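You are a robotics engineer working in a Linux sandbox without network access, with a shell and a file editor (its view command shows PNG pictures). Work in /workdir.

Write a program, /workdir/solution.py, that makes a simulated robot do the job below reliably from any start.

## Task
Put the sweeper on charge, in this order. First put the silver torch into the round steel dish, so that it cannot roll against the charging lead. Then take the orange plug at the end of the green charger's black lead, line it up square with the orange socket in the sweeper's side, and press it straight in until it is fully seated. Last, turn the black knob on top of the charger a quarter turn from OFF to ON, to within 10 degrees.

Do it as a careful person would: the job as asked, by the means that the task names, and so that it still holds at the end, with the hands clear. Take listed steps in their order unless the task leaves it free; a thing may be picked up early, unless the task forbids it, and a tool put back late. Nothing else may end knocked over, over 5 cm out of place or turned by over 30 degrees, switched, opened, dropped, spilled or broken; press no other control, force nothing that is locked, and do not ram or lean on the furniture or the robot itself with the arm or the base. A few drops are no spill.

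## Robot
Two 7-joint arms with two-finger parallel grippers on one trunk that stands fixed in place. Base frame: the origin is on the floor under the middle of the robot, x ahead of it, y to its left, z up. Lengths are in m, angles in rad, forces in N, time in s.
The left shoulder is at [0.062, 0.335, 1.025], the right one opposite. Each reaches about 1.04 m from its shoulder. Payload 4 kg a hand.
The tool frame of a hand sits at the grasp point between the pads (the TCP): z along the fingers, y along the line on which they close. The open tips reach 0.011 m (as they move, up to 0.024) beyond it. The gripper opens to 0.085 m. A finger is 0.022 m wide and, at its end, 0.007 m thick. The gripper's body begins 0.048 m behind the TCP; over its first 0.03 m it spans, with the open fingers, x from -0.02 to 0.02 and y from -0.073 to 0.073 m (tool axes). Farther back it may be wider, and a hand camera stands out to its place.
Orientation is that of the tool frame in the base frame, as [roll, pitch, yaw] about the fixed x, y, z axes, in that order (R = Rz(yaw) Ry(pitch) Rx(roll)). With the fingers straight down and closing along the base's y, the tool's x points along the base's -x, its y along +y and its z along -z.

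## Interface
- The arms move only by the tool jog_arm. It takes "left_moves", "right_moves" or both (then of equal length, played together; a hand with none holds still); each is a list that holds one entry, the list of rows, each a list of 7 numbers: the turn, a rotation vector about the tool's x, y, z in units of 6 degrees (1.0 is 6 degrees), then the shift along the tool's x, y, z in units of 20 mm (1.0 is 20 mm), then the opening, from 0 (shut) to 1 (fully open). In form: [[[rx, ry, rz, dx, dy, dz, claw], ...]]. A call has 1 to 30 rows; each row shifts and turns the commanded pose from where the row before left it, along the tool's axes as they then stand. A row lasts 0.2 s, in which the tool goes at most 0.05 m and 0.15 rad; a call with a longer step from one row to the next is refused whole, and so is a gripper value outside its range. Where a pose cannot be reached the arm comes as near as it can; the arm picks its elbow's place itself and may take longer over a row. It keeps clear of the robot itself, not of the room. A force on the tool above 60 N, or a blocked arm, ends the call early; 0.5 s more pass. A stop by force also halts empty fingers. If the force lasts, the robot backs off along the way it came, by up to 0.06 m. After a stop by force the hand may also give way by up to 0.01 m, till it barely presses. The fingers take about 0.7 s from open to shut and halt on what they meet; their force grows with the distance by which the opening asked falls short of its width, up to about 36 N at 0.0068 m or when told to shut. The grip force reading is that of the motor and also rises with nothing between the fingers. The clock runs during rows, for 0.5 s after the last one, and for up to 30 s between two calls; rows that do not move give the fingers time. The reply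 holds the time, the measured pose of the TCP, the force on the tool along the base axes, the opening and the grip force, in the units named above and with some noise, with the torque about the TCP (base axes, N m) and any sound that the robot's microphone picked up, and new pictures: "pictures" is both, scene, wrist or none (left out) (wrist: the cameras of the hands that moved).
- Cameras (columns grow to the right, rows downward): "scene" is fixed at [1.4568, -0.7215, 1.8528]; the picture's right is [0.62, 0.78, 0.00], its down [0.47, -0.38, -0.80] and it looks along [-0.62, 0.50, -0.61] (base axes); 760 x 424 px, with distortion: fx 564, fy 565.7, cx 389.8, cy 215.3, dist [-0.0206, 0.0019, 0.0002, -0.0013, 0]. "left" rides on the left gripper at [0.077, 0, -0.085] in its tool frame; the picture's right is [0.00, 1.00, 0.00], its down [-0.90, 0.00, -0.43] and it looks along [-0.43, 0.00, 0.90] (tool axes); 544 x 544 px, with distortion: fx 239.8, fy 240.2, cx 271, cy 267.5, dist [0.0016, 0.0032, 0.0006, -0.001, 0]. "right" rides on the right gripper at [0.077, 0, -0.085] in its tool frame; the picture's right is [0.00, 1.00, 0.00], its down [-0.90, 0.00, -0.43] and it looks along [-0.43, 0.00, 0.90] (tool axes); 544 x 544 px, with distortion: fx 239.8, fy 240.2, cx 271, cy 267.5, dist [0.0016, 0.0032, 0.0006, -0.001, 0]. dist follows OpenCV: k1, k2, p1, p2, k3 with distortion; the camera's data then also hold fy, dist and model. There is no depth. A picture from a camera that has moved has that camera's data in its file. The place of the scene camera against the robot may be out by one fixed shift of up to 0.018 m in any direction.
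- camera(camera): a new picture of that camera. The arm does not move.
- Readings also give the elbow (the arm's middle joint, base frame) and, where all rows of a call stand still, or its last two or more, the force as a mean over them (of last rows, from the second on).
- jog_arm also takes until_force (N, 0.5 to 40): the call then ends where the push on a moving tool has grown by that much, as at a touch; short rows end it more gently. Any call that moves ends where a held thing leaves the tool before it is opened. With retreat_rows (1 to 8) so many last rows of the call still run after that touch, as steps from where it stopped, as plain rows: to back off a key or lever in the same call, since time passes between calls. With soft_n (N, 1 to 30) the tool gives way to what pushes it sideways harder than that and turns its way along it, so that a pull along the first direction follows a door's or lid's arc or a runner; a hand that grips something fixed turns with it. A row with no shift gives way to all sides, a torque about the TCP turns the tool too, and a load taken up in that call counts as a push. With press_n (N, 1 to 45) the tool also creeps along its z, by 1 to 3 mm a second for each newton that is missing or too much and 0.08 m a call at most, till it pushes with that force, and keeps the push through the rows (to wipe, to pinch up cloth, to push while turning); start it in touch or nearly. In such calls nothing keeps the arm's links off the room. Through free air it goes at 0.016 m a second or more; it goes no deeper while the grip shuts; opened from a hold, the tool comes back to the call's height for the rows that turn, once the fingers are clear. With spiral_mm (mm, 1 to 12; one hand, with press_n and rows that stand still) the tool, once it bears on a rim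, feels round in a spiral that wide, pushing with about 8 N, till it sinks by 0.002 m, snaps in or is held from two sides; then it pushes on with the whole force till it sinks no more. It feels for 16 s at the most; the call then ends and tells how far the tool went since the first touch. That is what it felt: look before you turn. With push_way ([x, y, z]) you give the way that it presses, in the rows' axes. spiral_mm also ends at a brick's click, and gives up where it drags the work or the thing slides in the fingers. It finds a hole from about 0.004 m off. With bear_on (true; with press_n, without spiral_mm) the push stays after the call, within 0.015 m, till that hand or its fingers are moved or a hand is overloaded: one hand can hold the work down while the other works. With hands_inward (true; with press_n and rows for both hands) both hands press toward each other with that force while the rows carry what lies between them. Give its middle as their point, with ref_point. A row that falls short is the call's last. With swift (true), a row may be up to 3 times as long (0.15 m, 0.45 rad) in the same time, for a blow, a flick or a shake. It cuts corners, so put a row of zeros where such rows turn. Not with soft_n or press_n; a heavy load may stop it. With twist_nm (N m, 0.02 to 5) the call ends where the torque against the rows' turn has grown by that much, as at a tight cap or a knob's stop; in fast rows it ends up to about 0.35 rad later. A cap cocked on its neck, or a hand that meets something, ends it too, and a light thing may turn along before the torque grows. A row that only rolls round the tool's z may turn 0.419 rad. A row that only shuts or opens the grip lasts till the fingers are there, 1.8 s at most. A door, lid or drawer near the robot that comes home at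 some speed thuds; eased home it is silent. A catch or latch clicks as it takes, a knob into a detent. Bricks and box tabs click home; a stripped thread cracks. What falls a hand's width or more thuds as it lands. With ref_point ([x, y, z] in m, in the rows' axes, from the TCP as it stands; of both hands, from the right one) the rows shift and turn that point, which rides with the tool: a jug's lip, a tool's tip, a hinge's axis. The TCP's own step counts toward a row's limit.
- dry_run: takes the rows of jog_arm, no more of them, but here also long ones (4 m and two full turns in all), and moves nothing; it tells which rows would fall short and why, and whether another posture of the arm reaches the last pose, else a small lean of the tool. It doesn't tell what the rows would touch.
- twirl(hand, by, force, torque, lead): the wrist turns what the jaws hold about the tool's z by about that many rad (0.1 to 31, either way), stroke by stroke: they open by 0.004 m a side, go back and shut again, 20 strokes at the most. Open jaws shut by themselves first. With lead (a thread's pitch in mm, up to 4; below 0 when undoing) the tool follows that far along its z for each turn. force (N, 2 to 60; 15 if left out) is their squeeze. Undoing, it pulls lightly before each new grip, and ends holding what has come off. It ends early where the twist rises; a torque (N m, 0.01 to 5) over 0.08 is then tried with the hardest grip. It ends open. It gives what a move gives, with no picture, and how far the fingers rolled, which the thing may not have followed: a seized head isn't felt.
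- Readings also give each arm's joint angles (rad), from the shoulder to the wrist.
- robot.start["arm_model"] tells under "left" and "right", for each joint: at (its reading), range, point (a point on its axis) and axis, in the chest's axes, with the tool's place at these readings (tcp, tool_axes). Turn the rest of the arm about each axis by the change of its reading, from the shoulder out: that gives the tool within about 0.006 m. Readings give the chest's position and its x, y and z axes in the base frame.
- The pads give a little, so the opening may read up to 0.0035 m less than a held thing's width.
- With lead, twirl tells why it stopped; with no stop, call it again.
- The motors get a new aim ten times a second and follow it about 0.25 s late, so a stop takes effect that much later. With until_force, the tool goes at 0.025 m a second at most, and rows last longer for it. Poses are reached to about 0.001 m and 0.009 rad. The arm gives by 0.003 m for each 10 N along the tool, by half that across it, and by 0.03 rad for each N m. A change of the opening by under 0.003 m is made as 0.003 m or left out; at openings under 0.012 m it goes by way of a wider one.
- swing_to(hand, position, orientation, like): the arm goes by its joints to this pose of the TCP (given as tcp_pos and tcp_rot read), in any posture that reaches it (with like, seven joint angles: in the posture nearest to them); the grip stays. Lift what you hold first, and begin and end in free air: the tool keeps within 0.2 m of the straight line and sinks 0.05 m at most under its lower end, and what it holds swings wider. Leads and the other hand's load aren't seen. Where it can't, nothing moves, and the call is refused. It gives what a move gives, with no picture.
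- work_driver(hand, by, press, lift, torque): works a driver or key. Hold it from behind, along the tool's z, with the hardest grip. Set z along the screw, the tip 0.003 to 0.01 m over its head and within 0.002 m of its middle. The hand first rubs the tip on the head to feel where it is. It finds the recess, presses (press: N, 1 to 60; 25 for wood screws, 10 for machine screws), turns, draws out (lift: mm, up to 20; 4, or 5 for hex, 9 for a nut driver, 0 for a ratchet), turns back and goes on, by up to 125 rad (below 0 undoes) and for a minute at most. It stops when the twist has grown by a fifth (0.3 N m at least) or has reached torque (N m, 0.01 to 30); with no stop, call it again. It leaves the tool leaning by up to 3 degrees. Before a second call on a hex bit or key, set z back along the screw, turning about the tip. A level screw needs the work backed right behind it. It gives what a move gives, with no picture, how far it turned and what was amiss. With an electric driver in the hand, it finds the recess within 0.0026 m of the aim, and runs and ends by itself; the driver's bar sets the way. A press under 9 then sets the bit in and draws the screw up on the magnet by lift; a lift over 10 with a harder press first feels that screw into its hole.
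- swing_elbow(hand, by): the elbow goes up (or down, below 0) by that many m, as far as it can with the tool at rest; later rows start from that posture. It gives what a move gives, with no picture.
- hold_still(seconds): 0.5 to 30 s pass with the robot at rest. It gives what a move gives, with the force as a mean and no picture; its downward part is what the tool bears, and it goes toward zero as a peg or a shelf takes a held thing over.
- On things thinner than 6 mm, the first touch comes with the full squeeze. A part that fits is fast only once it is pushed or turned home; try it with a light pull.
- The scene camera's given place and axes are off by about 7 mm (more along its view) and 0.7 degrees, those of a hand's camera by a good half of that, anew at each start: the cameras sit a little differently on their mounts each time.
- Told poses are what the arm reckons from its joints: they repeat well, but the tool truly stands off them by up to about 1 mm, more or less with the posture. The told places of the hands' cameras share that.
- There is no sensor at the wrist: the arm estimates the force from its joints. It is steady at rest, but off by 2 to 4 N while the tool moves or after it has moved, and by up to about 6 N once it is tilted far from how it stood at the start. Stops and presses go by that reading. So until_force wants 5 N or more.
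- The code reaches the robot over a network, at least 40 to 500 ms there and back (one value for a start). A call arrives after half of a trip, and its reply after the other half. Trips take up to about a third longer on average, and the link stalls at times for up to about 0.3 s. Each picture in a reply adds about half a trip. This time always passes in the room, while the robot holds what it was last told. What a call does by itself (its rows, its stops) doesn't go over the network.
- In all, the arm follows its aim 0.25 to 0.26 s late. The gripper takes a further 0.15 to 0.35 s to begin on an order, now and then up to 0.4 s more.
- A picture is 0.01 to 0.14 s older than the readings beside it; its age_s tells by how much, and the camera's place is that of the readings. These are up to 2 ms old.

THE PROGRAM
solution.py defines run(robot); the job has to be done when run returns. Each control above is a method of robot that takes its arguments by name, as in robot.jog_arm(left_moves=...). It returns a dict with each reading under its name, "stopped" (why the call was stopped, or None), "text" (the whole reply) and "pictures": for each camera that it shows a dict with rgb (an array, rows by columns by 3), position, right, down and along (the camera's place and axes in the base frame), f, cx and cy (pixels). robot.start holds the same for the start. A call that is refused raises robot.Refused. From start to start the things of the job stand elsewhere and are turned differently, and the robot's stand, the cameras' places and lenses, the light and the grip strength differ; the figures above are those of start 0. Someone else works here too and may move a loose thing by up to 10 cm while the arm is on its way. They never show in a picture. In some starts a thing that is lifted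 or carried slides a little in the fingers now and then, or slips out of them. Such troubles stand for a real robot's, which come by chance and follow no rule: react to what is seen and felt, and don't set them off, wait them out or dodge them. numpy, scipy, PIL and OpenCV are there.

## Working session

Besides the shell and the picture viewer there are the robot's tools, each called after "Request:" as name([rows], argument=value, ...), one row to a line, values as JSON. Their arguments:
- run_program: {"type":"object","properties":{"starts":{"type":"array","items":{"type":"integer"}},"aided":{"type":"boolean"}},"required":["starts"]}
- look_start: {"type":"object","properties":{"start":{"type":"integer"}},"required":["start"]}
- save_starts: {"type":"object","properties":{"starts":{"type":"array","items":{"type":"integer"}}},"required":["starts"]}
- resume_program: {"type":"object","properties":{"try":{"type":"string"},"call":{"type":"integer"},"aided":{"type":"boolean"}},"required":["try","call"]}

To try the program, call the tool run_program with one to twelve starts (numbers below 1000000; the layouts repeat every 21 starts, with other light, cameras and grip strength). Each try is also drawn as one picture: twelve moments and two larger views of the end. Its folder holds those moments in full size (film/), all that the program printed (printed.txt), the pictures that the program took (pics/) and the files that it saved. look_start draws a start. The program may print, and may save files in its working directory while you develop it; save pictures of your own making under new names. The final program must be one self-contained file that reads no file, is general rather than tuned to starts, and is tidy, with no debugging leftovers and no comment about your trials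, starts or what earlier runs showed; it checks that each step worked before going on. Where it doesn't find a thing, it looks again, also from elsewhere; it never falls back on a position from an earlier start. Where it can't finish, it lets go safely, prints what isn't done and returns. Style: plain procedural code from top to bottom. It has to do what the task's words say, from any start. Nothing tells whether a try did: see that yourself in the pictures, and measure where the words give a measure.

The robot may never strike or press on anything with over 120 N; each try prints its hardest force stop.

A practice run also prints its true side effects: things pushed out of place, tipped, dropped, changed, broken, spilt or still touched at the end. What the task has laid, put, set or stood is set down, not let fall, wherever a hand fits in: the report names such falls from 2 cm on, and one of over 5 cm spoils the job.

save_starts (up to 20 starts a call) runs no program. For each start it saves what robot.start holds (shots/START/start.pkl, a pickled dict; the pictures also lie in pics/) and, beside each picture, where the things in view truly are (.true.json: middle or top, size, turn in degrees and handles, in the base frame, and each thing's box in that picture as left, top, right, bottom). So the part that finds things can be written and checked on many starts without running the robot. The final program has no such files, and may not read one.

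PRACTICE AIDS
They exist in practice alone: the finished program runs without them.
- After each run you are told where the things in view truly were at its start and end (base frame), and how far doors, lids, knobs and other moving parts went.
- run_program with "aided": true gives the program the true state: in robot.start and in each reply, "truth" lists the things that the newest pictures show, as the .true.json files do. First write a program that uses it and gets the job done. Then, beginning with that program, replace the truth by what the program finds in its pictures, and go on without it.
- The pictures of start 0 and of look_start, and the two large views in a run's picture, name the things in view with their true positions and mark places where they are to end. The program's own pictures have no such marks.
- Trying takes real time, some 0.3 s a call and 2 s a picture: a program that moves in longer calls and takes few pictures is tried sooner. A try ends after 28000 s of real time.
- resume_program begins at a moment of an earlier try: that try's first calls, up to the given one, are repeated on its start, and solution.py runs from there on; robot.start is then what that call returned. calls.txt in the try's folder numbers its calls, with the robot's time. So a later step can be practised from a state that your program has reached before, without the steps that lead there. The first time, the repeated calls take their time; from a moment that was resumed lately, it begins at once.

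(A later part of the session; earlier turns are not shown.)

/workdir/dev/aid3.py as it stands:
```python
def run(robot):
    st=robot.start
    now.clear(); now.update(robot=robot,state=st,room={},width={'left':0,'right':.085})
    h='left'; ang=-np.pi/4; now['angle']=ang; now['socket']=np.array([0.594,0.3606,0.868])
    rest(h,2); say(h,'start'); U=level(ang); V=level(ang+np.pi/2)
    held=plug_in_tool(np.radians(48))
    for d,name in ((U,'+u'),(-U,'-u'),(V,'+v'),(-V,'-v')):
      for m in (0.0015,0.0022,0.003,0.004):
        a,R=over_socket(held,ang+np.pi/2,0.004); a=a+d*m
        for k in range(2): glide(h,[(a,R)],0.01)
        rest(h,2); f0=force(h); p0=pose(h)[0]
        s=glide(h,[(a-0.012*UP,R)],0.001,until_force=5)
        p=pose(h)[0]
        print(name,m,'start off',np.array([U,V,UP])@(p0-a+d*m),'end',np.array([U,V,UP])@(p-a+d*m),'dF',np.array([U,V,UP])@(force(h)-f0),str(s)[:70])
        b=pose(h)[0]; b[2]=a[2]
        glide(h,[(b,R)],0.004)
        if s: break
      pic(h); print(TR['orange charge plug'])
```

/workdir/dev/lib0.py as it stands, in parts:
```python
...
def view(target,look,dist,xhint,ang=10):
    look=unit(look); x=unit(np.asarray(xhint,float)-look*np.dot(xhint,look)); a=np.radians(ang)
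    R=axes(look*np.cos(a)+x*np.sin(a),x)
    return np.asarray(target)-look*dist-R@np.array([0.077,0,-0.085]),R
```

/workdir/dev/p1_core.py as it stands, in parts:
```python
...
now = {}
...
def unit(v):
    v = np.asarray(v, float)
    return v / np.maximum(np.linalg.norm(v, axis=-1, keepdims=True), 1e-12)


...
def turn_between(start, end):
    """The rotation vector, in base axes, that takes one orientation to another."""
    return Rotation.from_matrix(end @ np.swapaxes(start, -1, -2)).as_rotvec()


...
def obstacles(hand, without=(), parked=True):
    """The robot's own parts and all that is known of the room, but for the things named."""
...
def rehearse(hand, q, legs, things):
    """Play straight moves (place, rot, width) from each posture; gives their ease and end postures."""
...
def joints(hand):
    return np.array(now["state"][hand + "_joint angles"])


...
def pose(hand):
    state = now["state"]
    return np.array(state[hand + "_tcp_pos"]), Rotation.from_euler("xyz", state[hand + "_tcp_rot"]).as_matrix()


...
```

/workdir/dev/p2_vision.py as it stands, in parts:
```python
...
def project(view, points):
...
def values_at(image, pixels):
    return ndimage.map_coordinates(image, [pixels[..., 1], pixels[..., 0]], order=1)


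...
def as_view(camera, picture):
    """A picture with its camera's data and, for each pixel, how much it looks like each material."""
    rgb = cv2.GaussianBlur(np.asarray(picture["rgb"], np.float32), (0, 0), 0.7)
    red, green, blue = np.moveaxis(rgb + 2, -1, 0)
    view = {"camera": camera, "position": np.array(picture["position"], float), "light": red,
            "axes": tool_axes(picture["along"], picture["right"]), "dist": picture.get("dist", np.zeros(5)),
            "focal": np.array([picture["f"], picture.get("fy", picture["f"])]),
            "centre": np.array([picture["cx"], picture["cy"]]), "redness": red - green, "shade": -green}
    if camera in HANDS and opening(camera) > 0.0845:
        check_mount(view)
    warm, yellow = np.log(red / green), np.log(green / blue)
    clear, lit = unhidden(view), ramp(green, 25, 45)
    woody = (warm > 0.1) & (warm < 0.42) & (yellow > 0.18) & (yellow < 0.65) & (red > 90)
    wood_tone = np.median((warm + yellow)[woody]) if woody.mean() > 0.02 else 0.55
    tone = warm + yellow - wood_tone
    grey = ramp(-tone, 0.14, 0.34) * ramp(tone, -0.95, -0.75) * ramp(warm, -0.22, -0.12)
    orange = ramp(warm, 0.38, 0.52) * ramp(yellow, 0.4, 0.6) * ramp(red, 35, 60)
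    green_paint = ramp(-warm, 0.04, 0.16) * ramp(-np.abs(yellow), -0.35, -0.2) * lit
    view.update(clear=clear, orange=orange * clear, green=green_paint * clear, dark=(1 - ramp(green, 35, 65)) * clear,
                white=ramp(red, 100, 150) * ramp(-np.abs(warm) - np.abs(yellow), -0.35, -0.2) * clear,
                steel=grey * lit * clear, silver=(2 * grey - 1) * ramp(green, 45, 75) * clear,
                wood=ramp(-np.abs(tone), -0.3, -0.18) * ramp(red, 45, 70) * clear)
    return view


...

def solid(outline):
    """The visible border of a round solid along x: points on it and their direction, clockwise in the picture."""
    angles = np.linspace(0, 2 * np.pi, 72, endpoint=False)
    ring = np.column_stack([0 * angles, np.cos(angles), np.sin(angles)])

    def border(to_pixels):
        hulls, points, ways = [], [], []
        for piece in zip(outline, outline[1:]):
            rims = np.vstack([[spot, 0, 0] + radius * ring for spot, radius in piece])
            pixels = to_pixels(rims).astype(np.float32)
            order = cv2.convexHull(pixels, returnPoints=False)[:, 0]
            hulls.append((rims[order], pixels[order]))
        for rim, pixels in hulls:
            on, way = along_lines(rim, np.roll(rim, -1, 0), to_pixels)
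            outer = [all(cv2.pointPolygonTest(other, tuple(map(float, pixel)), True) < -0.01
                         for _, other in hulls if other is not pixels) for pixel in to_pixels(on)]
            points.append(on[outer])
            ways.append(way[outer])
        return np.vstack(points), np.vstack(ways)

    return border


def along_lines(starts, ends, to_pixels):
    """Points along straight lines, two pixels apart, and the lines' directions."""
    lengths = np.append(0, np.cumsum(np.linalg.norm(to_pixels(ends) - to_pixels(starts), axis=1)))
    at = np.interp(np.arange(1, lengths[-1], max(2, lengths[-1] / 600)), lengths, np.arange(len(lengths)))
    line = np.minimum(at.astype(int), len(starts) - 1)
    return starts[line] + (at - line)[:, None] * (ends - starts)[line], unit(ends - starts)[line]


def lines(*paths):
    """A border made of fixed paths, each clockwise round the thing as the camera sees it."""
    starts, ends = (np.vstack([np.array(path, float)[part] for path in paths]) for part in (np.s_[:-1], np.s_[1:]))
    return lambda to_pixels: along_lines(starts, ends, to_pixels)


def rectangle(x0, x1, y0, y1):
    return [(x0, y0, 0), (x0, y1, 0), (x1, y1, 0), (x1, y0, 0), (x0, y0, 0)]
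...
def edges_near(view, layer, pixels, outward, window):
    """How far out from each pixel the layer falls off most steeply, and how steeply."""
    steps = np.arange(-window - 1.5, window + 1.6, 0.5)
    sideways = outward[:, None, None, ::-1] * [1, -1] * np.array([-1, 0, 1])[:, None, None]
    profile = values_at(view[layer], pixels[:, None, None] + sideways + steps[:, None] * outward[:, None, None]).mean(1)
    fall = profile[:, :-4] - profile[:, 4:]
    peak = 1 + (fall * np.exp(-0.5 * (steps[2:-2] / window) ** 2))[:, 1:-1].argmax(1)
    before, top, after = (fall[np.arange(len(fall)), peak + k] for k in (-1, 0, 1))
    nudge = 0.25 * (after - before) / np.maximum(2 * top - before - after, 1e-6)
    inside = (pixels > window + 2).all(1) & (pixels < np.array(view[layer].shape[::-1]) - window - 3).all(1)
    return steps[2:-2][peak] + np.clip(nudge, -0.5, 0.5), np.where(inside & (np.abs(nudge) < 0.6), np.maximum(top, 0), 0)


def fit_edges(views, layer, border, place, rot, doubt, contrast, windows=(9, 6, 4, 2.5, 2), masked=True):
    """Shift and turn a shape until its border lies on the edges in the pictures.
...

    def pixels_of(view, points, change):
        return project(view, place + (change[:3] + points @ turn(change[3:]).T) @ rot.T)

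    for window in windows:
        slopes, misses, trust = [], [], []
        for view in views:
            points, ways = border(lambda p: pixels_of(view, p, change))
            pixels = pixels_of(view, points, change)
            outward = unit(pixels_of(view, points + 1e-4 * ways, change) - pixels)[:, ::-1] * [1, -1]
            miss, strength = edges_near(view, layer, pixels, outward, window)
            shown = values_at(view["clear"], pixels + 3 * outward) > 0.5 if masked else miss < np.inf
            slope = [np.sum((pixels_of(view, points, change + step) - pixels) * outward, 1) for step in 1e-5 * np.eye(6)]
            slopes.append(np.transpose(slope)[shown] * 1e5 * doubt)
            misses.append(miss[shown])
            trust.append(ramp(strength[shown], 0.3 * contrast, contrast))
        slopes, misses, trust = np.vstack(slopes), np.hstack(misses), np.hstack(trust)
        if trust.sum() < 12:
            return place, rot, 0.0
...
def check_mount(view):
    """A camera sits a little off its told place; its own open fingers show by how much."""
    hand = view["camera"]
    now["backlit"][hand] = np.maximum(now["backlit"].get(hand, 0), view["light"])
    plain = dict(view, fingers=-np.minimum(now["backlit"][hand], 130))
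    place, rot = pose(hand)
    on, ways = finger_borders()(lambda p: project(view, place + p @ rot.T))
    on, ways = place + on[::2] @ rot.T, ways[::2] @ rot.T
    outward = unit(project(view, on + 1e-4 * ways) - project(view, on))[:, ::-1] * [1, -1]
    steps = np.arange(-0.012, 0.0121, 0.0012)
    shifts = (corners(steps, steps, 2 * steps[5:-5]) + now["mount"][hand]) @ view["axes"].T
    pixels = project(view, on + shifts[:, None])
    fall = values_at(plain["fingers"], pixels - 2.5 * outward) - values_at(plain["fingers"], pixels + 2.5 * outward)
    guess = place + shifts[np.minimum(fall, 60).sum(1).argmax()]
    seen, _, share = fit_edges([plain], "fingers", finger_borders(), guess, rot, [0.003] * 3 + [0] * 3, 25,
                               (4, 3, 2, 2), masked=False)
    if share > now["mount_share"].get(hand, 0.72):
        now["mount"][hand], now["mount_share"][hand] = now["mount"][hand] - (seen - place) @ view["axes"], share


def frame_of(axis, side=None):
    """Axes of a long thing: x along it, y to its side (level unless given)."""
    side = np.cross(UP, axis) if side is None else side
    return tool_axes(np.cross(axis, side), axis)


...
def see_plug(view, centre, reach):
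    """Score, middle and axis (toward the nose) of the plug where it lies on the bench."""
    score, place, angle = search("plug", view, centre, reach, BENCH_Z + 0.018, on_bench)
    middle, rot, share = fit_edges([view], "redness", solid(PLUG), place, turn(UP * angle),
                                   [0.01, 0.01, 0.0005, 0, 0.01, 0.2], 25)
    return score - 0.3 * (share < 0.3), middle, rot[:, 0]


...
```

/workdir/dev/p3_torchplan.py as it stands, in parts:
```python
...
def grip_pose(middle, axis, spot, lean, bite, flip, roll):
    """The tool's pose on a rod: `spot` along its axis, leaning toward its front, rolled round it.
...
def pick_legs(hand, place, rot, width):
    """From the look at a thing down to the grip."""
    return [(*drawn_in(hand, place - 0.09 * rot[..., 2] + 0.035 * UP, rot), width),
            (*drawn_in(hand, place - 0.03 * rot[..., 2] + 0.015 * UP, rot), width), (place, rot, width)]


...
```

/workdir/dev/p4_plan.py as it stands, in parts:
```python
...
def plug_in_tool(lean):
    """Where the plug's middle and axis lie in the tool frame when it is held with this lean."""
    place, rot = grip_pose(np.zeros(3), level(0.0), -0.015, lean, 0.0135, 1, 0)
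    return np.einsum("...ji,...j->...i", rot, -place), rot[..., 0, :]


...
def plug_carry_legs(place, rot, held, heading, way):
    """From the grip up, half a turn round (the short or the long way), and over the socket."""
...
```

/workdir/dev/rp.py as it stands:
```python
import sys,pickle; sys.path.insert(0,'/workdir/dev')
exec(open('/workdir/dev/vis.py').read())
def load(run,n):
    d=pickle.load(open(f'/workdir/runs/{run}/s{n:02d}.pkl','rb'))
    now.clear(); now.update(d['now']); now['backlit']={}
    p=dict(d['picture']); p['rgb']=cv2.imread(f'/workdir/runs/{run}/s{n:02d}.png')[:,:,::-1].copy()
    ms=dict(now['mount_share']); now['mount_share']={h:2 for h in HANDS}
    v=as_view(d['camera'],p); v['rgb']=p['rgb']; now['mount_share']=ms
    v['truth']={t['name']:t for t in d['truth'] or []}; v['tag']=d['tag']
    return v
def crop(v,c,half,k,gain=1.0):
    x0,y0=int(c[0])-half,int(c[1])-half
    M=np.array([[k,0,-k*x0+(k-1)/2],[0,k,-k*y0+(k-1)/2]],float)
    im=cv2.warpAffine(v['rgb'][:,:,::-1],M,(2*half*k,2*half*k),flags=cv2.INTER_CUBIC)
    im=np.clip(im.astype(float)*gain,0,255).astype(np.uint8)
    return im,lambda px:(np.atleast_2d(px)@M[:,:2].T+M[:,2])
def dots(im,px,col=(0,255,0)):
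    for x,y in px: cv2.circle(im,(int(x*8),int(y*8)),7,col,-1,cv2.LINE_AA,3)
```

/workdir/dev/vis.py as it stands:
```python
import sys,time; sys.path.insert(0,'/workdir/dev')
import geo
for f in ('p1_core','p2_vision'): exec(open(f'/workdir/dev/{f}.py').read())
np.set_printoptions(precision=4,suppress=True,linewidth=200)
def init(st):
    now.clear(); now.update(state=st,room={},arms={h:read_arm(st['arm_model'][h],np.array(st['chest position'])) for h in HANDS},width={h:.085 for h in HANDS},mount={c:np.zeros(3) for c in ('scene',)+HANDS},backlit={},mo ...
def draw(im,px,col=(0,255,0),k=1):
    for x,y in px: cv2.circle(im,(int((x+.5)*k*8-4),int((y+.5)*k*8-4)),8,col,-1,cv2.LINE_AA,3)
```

View /tmp/o.png

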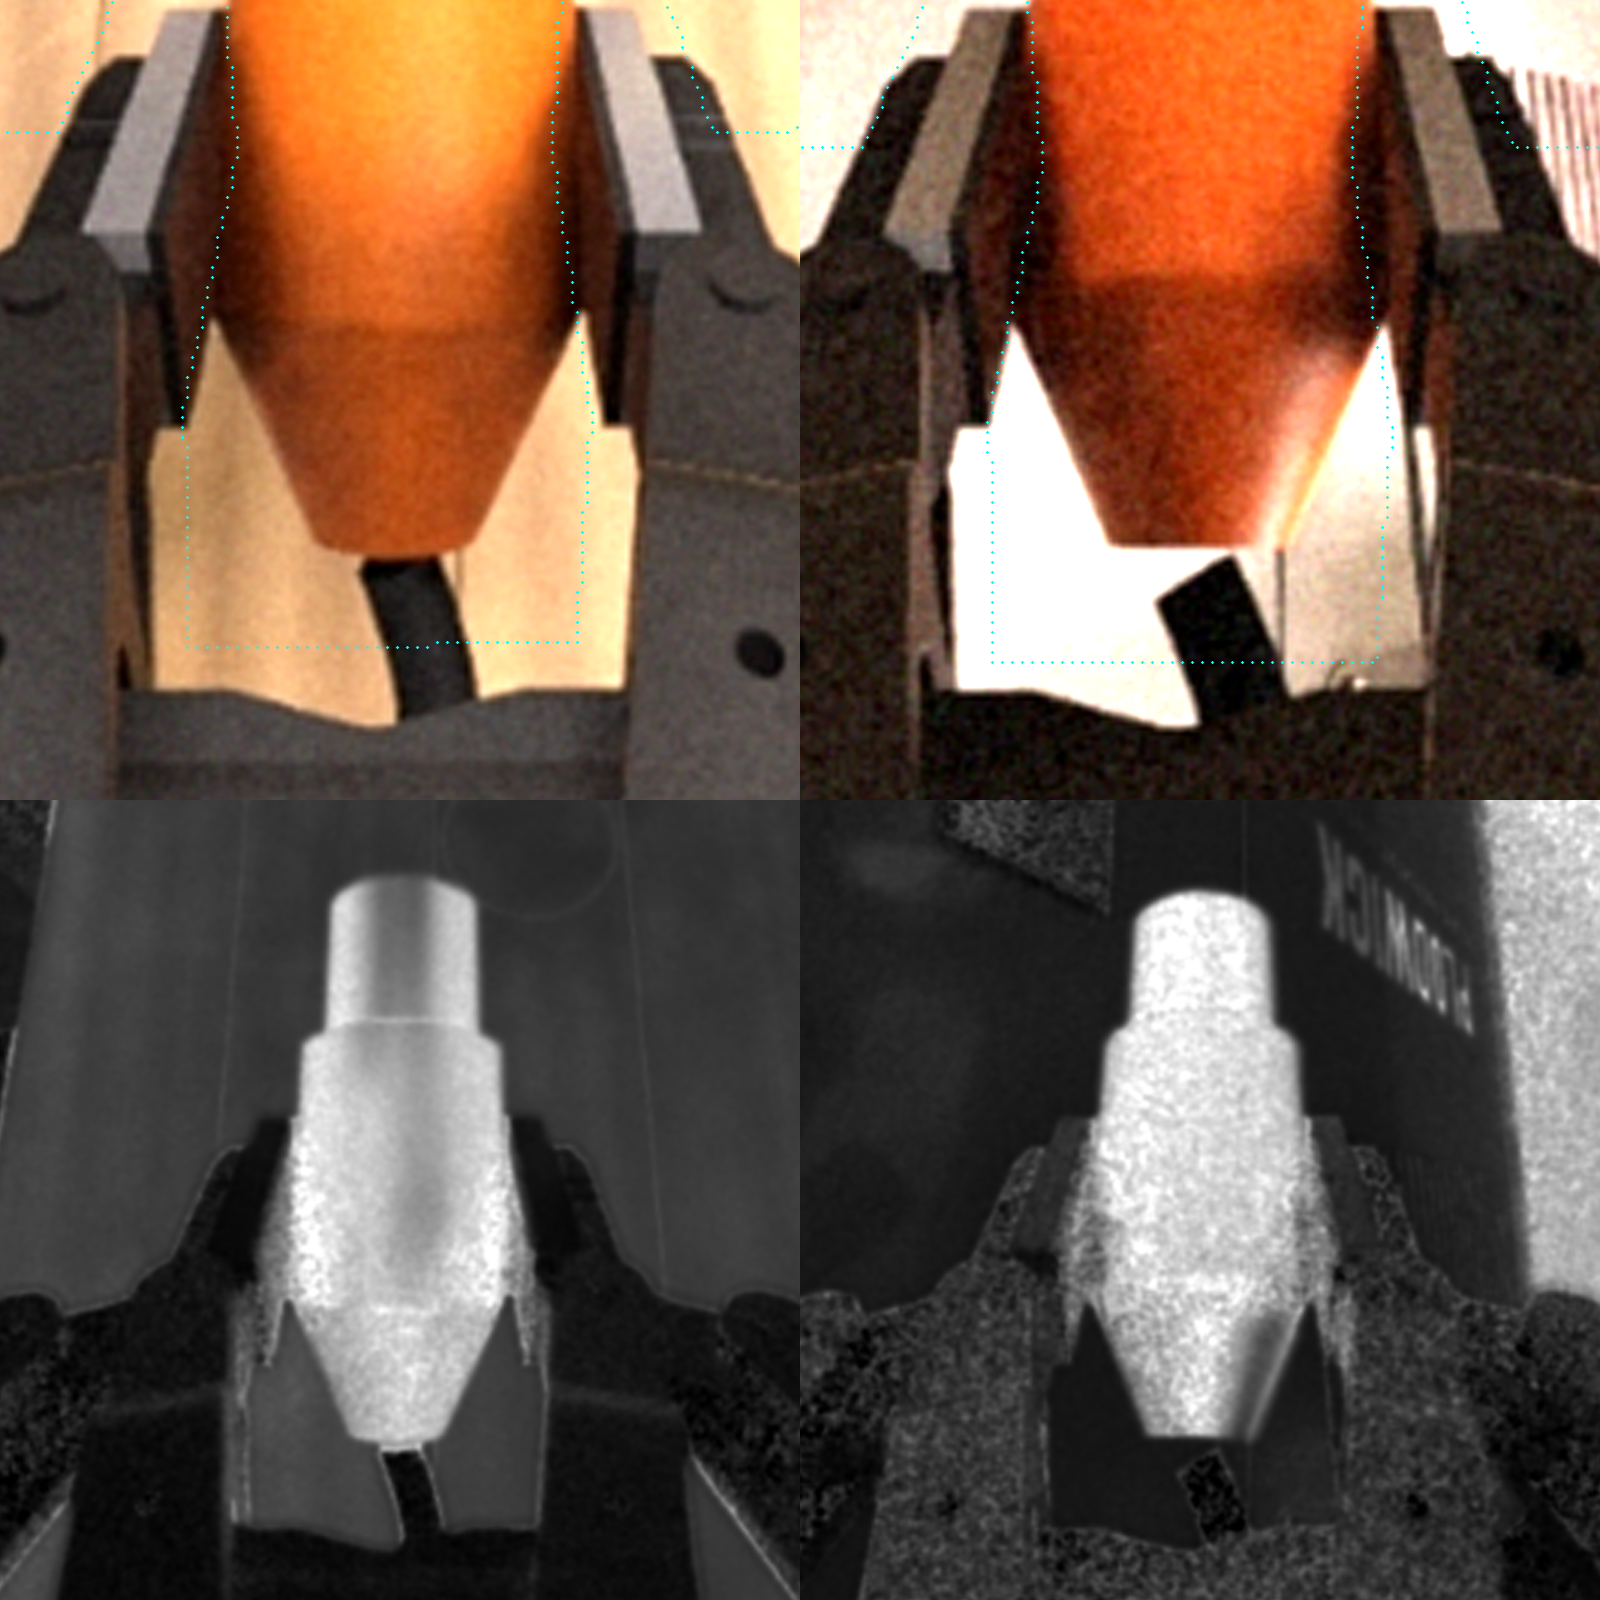

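```bash
cd /workdir; cat > /tmp/a.py <<'EOF'
exec(open('/workdir/dev/rp.py').read())
for f in ('p3_torchplan','p4_plan'): exec(open(f'/workdir/dev/{f}.py').read())
v=load('010_start0',7)
print(joints('left'), now['plug'], now['socket'])
hand='left'; lean=0.733; heading=0.791
for plug in (now['plug'], see_plug(v,now['plug'][0],0.13)[1:]):
    place, rot = grip_pose(*plug, -0.015, lean, 0.0135, 1, 0)
    legs=pick_legs(hand, place, rot, 0.06) + plug_carry_legs(place, rot, plug_in_tool(lean), heading, -1)
    print('twist',turn_between(rot,legs[-1][1]),np.linalg.norm(turn_between(rot,legs[-1][1])))
    q=joints(hand)
    for l in legs:
        e,q=rehearse(hand,q,[(l[0][None],l[1][None],l[2])],obstacles(hand,('plug','socket'))); print(e,q)
print(now['arms']['left']['low'],now['arms']['left']['high'])
EOF
python3 /tmp/a.py; grep -n "def \|held\|legs" dev/aid3.py | head -50; sed -n 1,200p runs/009_start0/printed.txt | cut -c1-220 | head -60
```

```text
[ 0.754  0.937 -0.072  0.679 -2.353 -1.546  1.529] (array([0.7253, 0.0722, 0.918 ]), array([ 0.7062,  0.708 , -0.    ])) [0.5919 0.358  0.8713]
twist [ 1.5638  1.5747 -2.2193] 3.1385606017449623
[0.7031] [[ 0.7542  0.9399 -0.0706  0.673  -2.3515 -1.55    1.5329]]
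[0.6935] [[ 0.6913  0.9736 -0.0653  0.8094 -2.3385 -1.3852  1.4608]]
[0.6894] [[ 0.6625  1.0083 -0.0581  0.8566 -2.3267 -1.3045  1.4257]]
[0.6881] [[ 0.661   0.9711 -0.0672  0.7736 -2.3405 -1.3926  1.51  ]]
[0.6879] [[ 0.7993  0.757   0.2459  1.249  -2.4454 -1.0674 -0.1519]]
[0.7031] [[ 1.046   0.7183  0.6662  1.4795 -2.6361 -0.9109 -1.6328]]
[0.71] [[ 0.9934  0.5392  0.8767  1.9826 -2.3864 -0.4604 -1.7077]]
twist [-1.554  -1.5826  2.2179] 3.1366018415347527
[0.7032] [[ 0.7539  0.9442 -0.0684  0.6638 -2.3534 -1.5597  1.5292]]
[0.6935] [[ 0.6909  0.9759 -0.0637  0.8043 -2.3408 -1.3934  1.4558]]
[0.6893] [[ 0.6619  1.0099 -0.0566  0.8531 -2.3292 -1.3122  1.4202]]
[0.6881] [[ 0.6606  0.9728 -0.0653  0.7698 -2.3425 -1.4004  1.5044]]
[0.5107] [[ 0.5618  0.8489 -0.2554  1.0795 -2.1409 -1.4039  2.8867]]
[-7.0695] [[ 0.5399  0.8291 -0.2914  1.1353 -2.1036 -1.4007  3.0543]]
[-12.5578] [[ 0.5125  0.8056 -0.3137  1.1948 -2.0823 -1.3837  3.0543]]
[-3.0543 -2.1991 -3.0543  0.0349 -3.0543 -2.042  -3.0543] [3.0543 2.1991 3.0543 2.5307 3.0543 2.042  3.0543]
1:def run(robot):
6:    held=plug_in_tool(np.radians(48))
9:        a,R=over_socket(held,ang+np.pi/2,0.004); a=a+d*m
start t 65.0 p [0.586  0.3526 0.9676] F [-1.  -4.8 -0.3] M [0.47, -0.11, 0.21] w 0.0365 36.4 None []
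+u 0.0015 start off [0.0018 0.0006 0.0004] end [ 0.0022  0.0001 -0.0018] dF [ 0.3536 -0.6364  1.1   ] stopped in row 6 (left hand): the force on the tool changed by as much
{'name': 'orange charge plug', 'centre': [0.596, 0.359, 0.917], 'size': [0.037, 0.037, 0.09], 'yaw': 129.0, 'tilt': 2, 'foot_top_z': [0.871, 0.962]}
-u 0.0015 start off [-0.0006  0.0002 -0.0002] end [-0.0015  0.0001 -0.0115] dF [0.7071 1.5556 0.8   ] None
-u 0.0022 start off [-0.0019  0.0001 -0.0004] end [-0.0014  0.0002 -0.0021] dF [0.2121 0.7778 1.9   ] stopped in row 6 (left hand): the force on the tool changed by as much
{'name': 'orange charge plug', 'centre': [0.592, 0.362, 0.917], 'size': [0.037, 0.037, 0.09], 'yaw': 128.0, 'tilt': 1, 'foot_top_z': [0.871, 0.962]}
+v 0.0015 start off [-0.0002  0.0015 -0.0002] end [ 0.0001  0.0007 -0.0022] dF [-0.4243 -0.4243  1.2   ] stopped in row 6 (left hand): the force on the tool changed by as much
{'name': 'orange charge plug', 'centre': [0.595, 0.362, 0.917], 'size': [0.037, 0.037, 0.09], 'yaw': 128.0, 'tilt': 1, 'foot_top_z': [0.872, 0.962]}
-v 0.0015 start off [ 0.0002 -0.0012  0.0003] end [ 0.0006 -0.0022 -0.0127] dF [ 1.2021 -0.3536  1.5   ] None
-v 0.0022 start off [ 0.     -0.0015  0.0007] end [ 0.0003 -0.0022 -0.0124] dF [ 0.7071 -0.8485 -1.4   ] None
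-v 0.003 start off [-0.0008 -0.003   0.0003] end [-0.0003 -0.0032 -0.0017] dF [-0.0707 -0.495   2.5   ] stopped in row 6 (left hand): the force on the tool changed by as much
{'name': 'orange charge plug', 'centre': [0.592, 0.359, 0.917], 'size': [0.037, 0.037, 0.09], 'yaw': 128.0, 'tilt': 1, 'foot_top_z': [0.871, 0.963]}
```

```bash
cd /workdir; ls runs/010_start2/film runs/009_start0/film; python3 - <<'EOF'
import cv2
print(cv2.imread('/workdir/runs/010_start2/film.png').shape)
import glob
for f in sorted(glob.glob('/workdir/runs/010_start2/film/*'))[:3]: print(cv2.imread(f).shape)
EOF
```

```text
runs/009_start0/film:
00_64s.png
01_64s.png
02_70s.png
03_70s.png
04_77s.png
05_82s.png
06_88s.png
07_95s.png
08_102s.png
09_102s.png
10_108s.png
11_109s.png

runs/010_start2/film:
00_0s.png
01_20s.png
02_32s.png
03_43s.png
04_57s.png
05_68s.png
06_74s.png
07_87s.png
08_99s.png
09_112s.png
10_126s.png
11_139s.png
(1000, 1280, 3)
(400, 640, 3)
(400, 640, 3)
(400, 640, 3)
```

View /workdir/runs/010_start2/film.png

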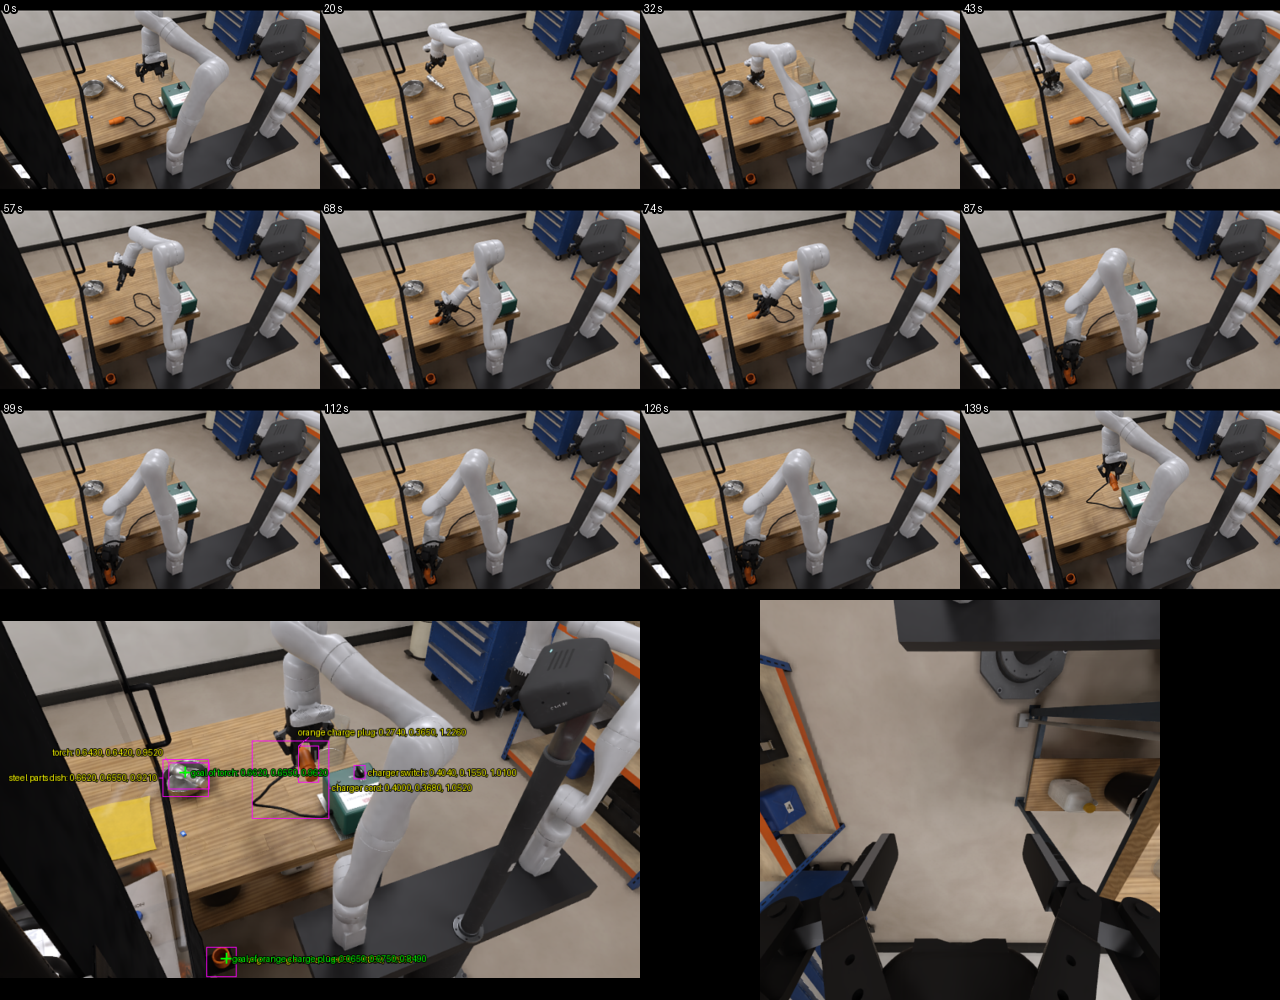

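```bash
cd /workdir; python3 - <<'EOF'
import cv2,numpy as np
fs=['runs/010_start2/film/06_74s.png','runs/010_start2/film/08_99s.png','runs/009_start0/film/02_70s.png','runs/009_start0/film/11_109s.png']
ims=[cv2.resize(cv2.imread(f)[100:400,100:500] if i<2 else cv2.imread(f)[50:350,100:500],None,fx=2.2,fy=2.2,interpolation=cv2.INTER_CUBIC) for i,f in enumerate(fs)]
ims=[np.clip(255*(i/255.)**0.7,0,255).astype(np.uint8) for i in ims]
cv2.imwrite('/tmp/o.png',np.vstack([np.hstack(ims[:2]),np.hstack(ims[2:])]))
EOF
python3 - <<'EOF'
import pickle
for n in (8,9,10,11,12):
    d=pickle.load(open(f'/workdir/runs/010_start2/s{n:02d}.pkl','rb'))
    print([t for t in d['truth'] if 'cord' in t['name']], d['now']['state']['left_wrist_force'], d['now']['state']['left_moment'])
EOF
```

```text
[{'name': 'charger cord', 'centre': [0.398, 0.39, 0.905], 'corners': [[0.361, 0.518, 0.918], [0.276, 0.42, 0.904], [0.36, 0.277, 0.92], [0.539, 0.389, 0.904]], 'top_z': 0.92}] [-0.2, 1.0, 0.0] [-0.14, 0.24, -0.1]
[{'name': 'charger cord', 'centre': [0.399, 0.391, 0.92], 'corners': [[0.36, 0.518, 0.968], [0.277, 0.422, 0.936], [0.36, 0.277, 0.92], [0.539, 0.389, 0.904]], 'top_z': 0.968}] [0.1, 0.1, -1.7] [0.09, 0.2, -0.06]
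[{'name': 'charger cord', 'centre': [0.221, 0.528, 0.997], 'corners': [[0.123, 0.683, 1.086], [0.073, 0.664, 1.009], [0.361, 0.277, 0.92], [0.361, 0.277, 0.92]], 'top_z': 1.12}] [-0.2, 0.3, -1.8] [-0.06, 0.29, -0.12]
[{'name': 'charger cord', 'centre': [0.214, 0.532, 0.989], 'corners': [[0.111, 0.692, 1.068], [0.066, 0.666, 0.998], [0.361, 0.277, 0.92], [0.361, 0.277, 0.92]], 'top_z': 1.107}] [-0.4, -0.4, -1.6] [-0.12, 0.08, -0.16]
[{'name': 'charger cord', 'centre': [0.21, 0.534, 0.984], 'corners': [[0.104, 0.697, 1.056], [0.063, 0.669, 0.985], [0.361, 0.277, 0.92], [0.361, 0.277, 0.92]], 'top_z': 1.097}] [0.3, -0.2, -1.0] [-0.21, 0.18, -0.16]
```

View /tmp/o.png

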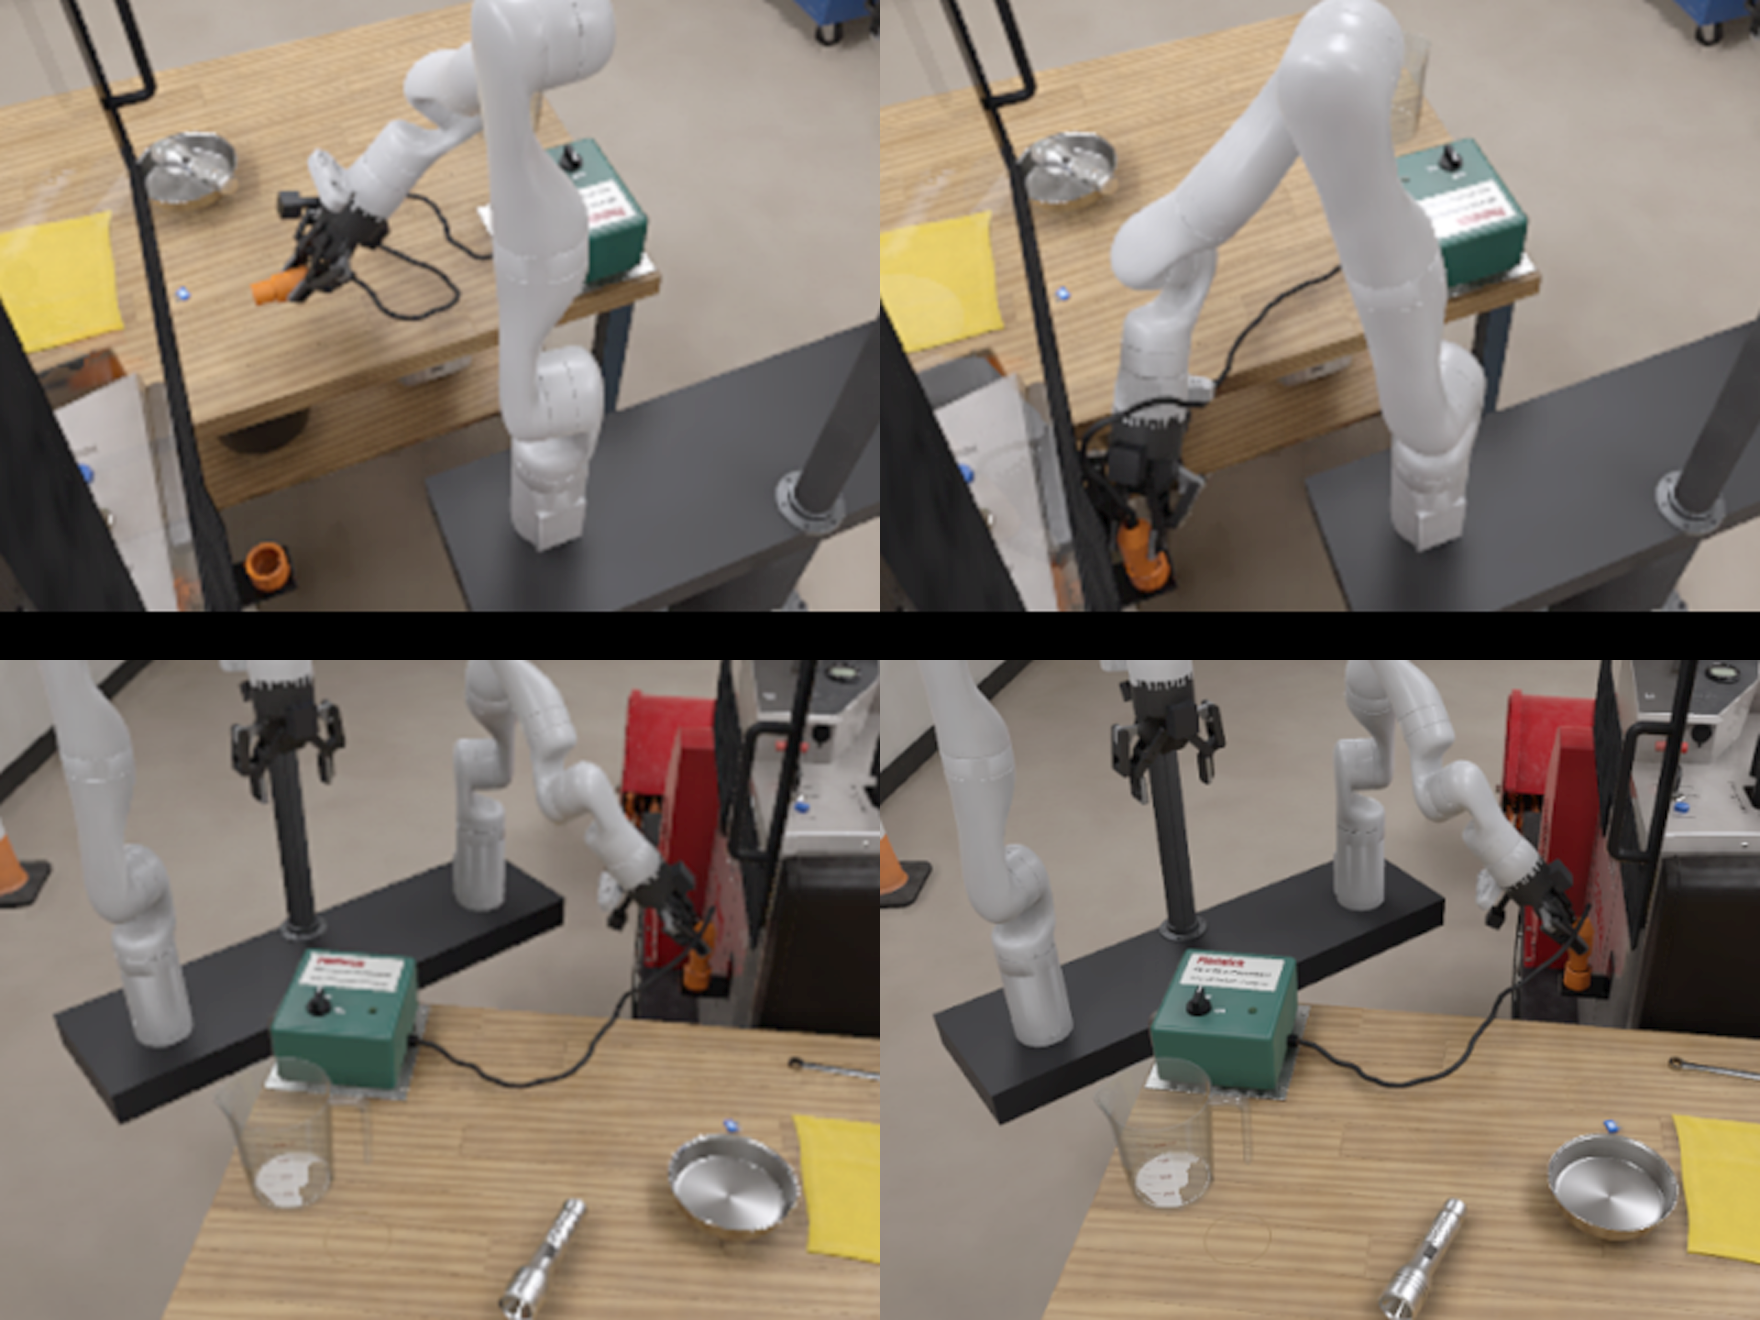

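```bash
cd /workdir; python3 - <<'EOF'
s=open('dev/p2_vision.py').read()
old=s[s.index('def solid(outline):'):s.index('def along_lines')]
new='''def solid(outline):
    """The visible border of a round solid along x: points on it and their direction, clockwise in the picture."""
    def border(to_pixels):
        hulls, points, ways = [], [], []
        for piece in zip(outline, outline[1:]):
            rims = np.vstack([hoop(*rim) for rim in piece])
            pixels = to_pixels(rims).astype(np.float32)
            order = cv2.convexHull(pixels, returnPoints=False)[:, 0]
            hulls.append((rims[order], pixels[order]))
        for k, (rim, _) in enumerate(hulls):
            on, way = along_lines(rim, np.roll(rim, -1, 0), to_pixels)
            pixels, outward = with_outward(on, way, to_pixels)
            outer = [all(cv2.pointPolygonTest(other, tuple(map(float, pixel)), True) < (-0.25 if j < k else 0)
                         for j, (_, other) in enumerate(hulls) if j != k) for pixel in pixels + 0.2 * outward]
            points.append(on[outer])
            ways.append(way[outer])
        return np.vstack(points), np.vstack(ways)

    return border


def hoop(spot, radius, start=0.0, end=2 * np.pi):
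    """A circle round the x axis, or a part of it; angles count from z toward y."""
    angles = np.linspace(start, end, 73)
    return np.column_stack([np.full(73, spot), radius * np.sin(angles), radius * np.cos(angles)])


def with_outward(points, ways, to_pixels):
    """The pixels of points on a border, and the directions in the picture that lead out over it."""
    pixels = to_pixels(points)
    return pixels, unit(to_pixels(points + 1e-4 * ways) - pixels)[:, ::-1] * [1, -1]


def joined(*borders):
    return lambda to_pixels: tuple(np.vstack(parts) for parts in zip(*(border(to_pixels) for border in borders)))


'''
s=s.replace(old,new)
s=s.replace('''    profile = values_at(view[layer], pixels[:, None, None] + sideways + steps[:, None] * outward[:, None, None]).mean(1)
    fall = profile[:, :-4] - profile[:, 4:]
''','''    across = pixels[:, None, None] + sideways + steps[:, None] * outward[:, None, None]
    profiles = np.array([values_at(image, across).mean(1) for image in np.array(view[layer], ndmin=3, copy=False)])
    fall = profiles[..., :-4] - profiles[..., 4:]
    fall = fall[0] if len(fall) == 1 else np.linalg.norm(fall, axis=0)
''').replace('np.array(view[layer], ndmin=3, copy=False)','view[layer].reshape(-1, *view["light"].shape)')
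s=s.replace('''    """How far out from each pixel the layer falls off most steeply, and how steeply."""''','''    """How far out from each pixel the layer falls off (or the colour changes) most steeply, and how steeply."""''')
s=s.replace('np.array(view[layer].shape[::-1])','np.array(view["light"].shape[::-1])')
s=s.replace('''            pixels = pixels_of(view, points, change)
            outward = unit(pixels_of(view, points + 1e-4 * ways, change) - pixels)[:, ::-1] * [1, -1]
''','''            pixels, outward = with_outward(points, ways, lambda p: pixels_of(view, p, change))
''')
s=s.replace('''    outward = unit(project(view, on + 1e-4 * ways) - project(view, on))[:, ::-1] * [1, -1]
''','''    _, outward = with_outward(on, ways, lambda p: project(view, p))
''')
s=s.replace('''"redness": red - green, "shade": -green}''','''"redness": 250 * (red - green) / (red + 30), "shade": -green,
            "colours": np.array([red, green, blue])}''')
open('dev/p2_vision.py','w').write(s)
EOF
cat > dev/calib.py <<'EOF'
exec(open('/workdir/dev/rp.py').read())
def plug_outline(p):
    rt,xt,Rb,xs,c1,Rn,c2=p
    return np.array([(-0.045,rt),(xt,Rb),(xs-c1,Rb),(xs,Rb-c1),(xs+1e-5,Rn),(0.045-c2,Rn),(0.045,Rn-c2)])
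def sock_border(p):
    L,Ro,c3,Rr,Rb,c4=p
    return joined(solid(np.array([(-L,Ro),(-c3,Ro),(0,Rr)])),lines(hoop(0,Rr,0.42*np.pi,1.58*np.pi),hoop(-c4,Rb,-0.5*np.pi,0.5*np.pi)))
def measure(v,border,place,rot,layer='colours',window=2):
    tp=lambda p:project(v,place+p@rot.T)
    pts,ways=border(tp); px,out=with_outward(pts,ways,tp)
    miss,st=edges_near(v,layer,px,out,window)
    ok=(values_at(v['clear'],px+3*out)>.5)
    return pts[ok],px[ok],out[ok],miss[ok],st[ok]
def curve_dist(v,border,place,rot,E,O):
    # signed distance of measured edge pixels E (normals O) to the model border
    tp=lambda p:project(v,place+p@rot.T)
    pts,ways=border(lambda p:6*tp(p)); px,out=with_outward(pts,ways,tp)
    d=np.linalg.norm(E[:,None]-px[None],axis=2)+3*(1-O@out.T); j=d.argmin(1)
    return np.sum((E-px[j])*out[j],1)
def show(v,border,place,rot,c,half,k,gain):
    im,f=crop(v,c,half,k,gain)
    pts,px,out,miss,st=measure(v,border,place,rot)
    dots(im,f(px),(255,255,0)); g=st>10
    for a,b in zip(f(px[g]),f(px[g]+5*miss[g,None]*out[g])): cv2.line(im,tuple((a*8).astype(int)),tuple((b*8).astype(int)),(0,255,0),1,cv2.LINE_AA,3)
    return im
EOF
cat > /tmp/a.py <<'EOF'
exec(open('/workdir/dev/calib.py').read())
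ims=[]
P=plug_outline([0.008,-0.024,0.018,0.02,0.001,0.014,0.001])
for n in (9,10,11):
    v=load('010_start2',n)
    place,rot=pose('left'); held=(np.array([0.0039,0.0007,0.0182]),unit([np.cos(.72),0,np.sin(.72)]))
    F=frame_of(rot@held[1],rot[:,1]); m=place+rot@held[0]
    m,F,sh=fit_edges([v],'redness',solid(P),m,F,[0.006,0.001,0.004,0,0.25,0.01],25,(9,9,6,4,3))
    print(n,(m-place)@rot,np.degrees(np.arcsin((F[:,0]@rot)[2])),sh)
    m,F,sh=fit_edges([v],'colours',solid(P),m,F,[0.006,0.001,0.004,0,0.25,0.01],25,(2.5,2,2))
    t=v['truth']['orange charge plug']
    print(n,(m-place)@rot,np.degrees(np.arcsin((F[:,0]@rot)[2])),sh,(m-t['centre'])*1000,np.degrees(np.arccos(-F[2,0])),t['tilt'])
    ims.append(show(v,solid(P),m,F,(266,305),105,6,1.3 if n==9 else 2)[:,330:930])
cv2.imwrite('/tmp/o.png',np.hstack(ims))
EOF
python3 /tmp/a.py
```

```text
9 [0.0043 0.0007 0.0181] 39.18391114940896 0.8270713
9 [0.0043 0.0006 0.018 ] 39.18762962269119 0.8816133 [ 0.0033 -1.4071  0.3154] 93.32493624399947 91
10 [0.007  0.0007 0.0179] 52.79748802414889 0.8608408
10 [0.0072 0.0005 0.0176] 53.30803913889054 0.8685765 [ 0.2424 -1.7954 -1.0557] 12.831814123162758 13
11 [0.0071 0.0008 0.0181] 53.593071772633664 0.81670475
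11 [0.007  0.0005 0.0179] 53.37463367320092 0.83854157 [-0.1484 -2.2152 -0.8747] 7.5559386313311565 8
```

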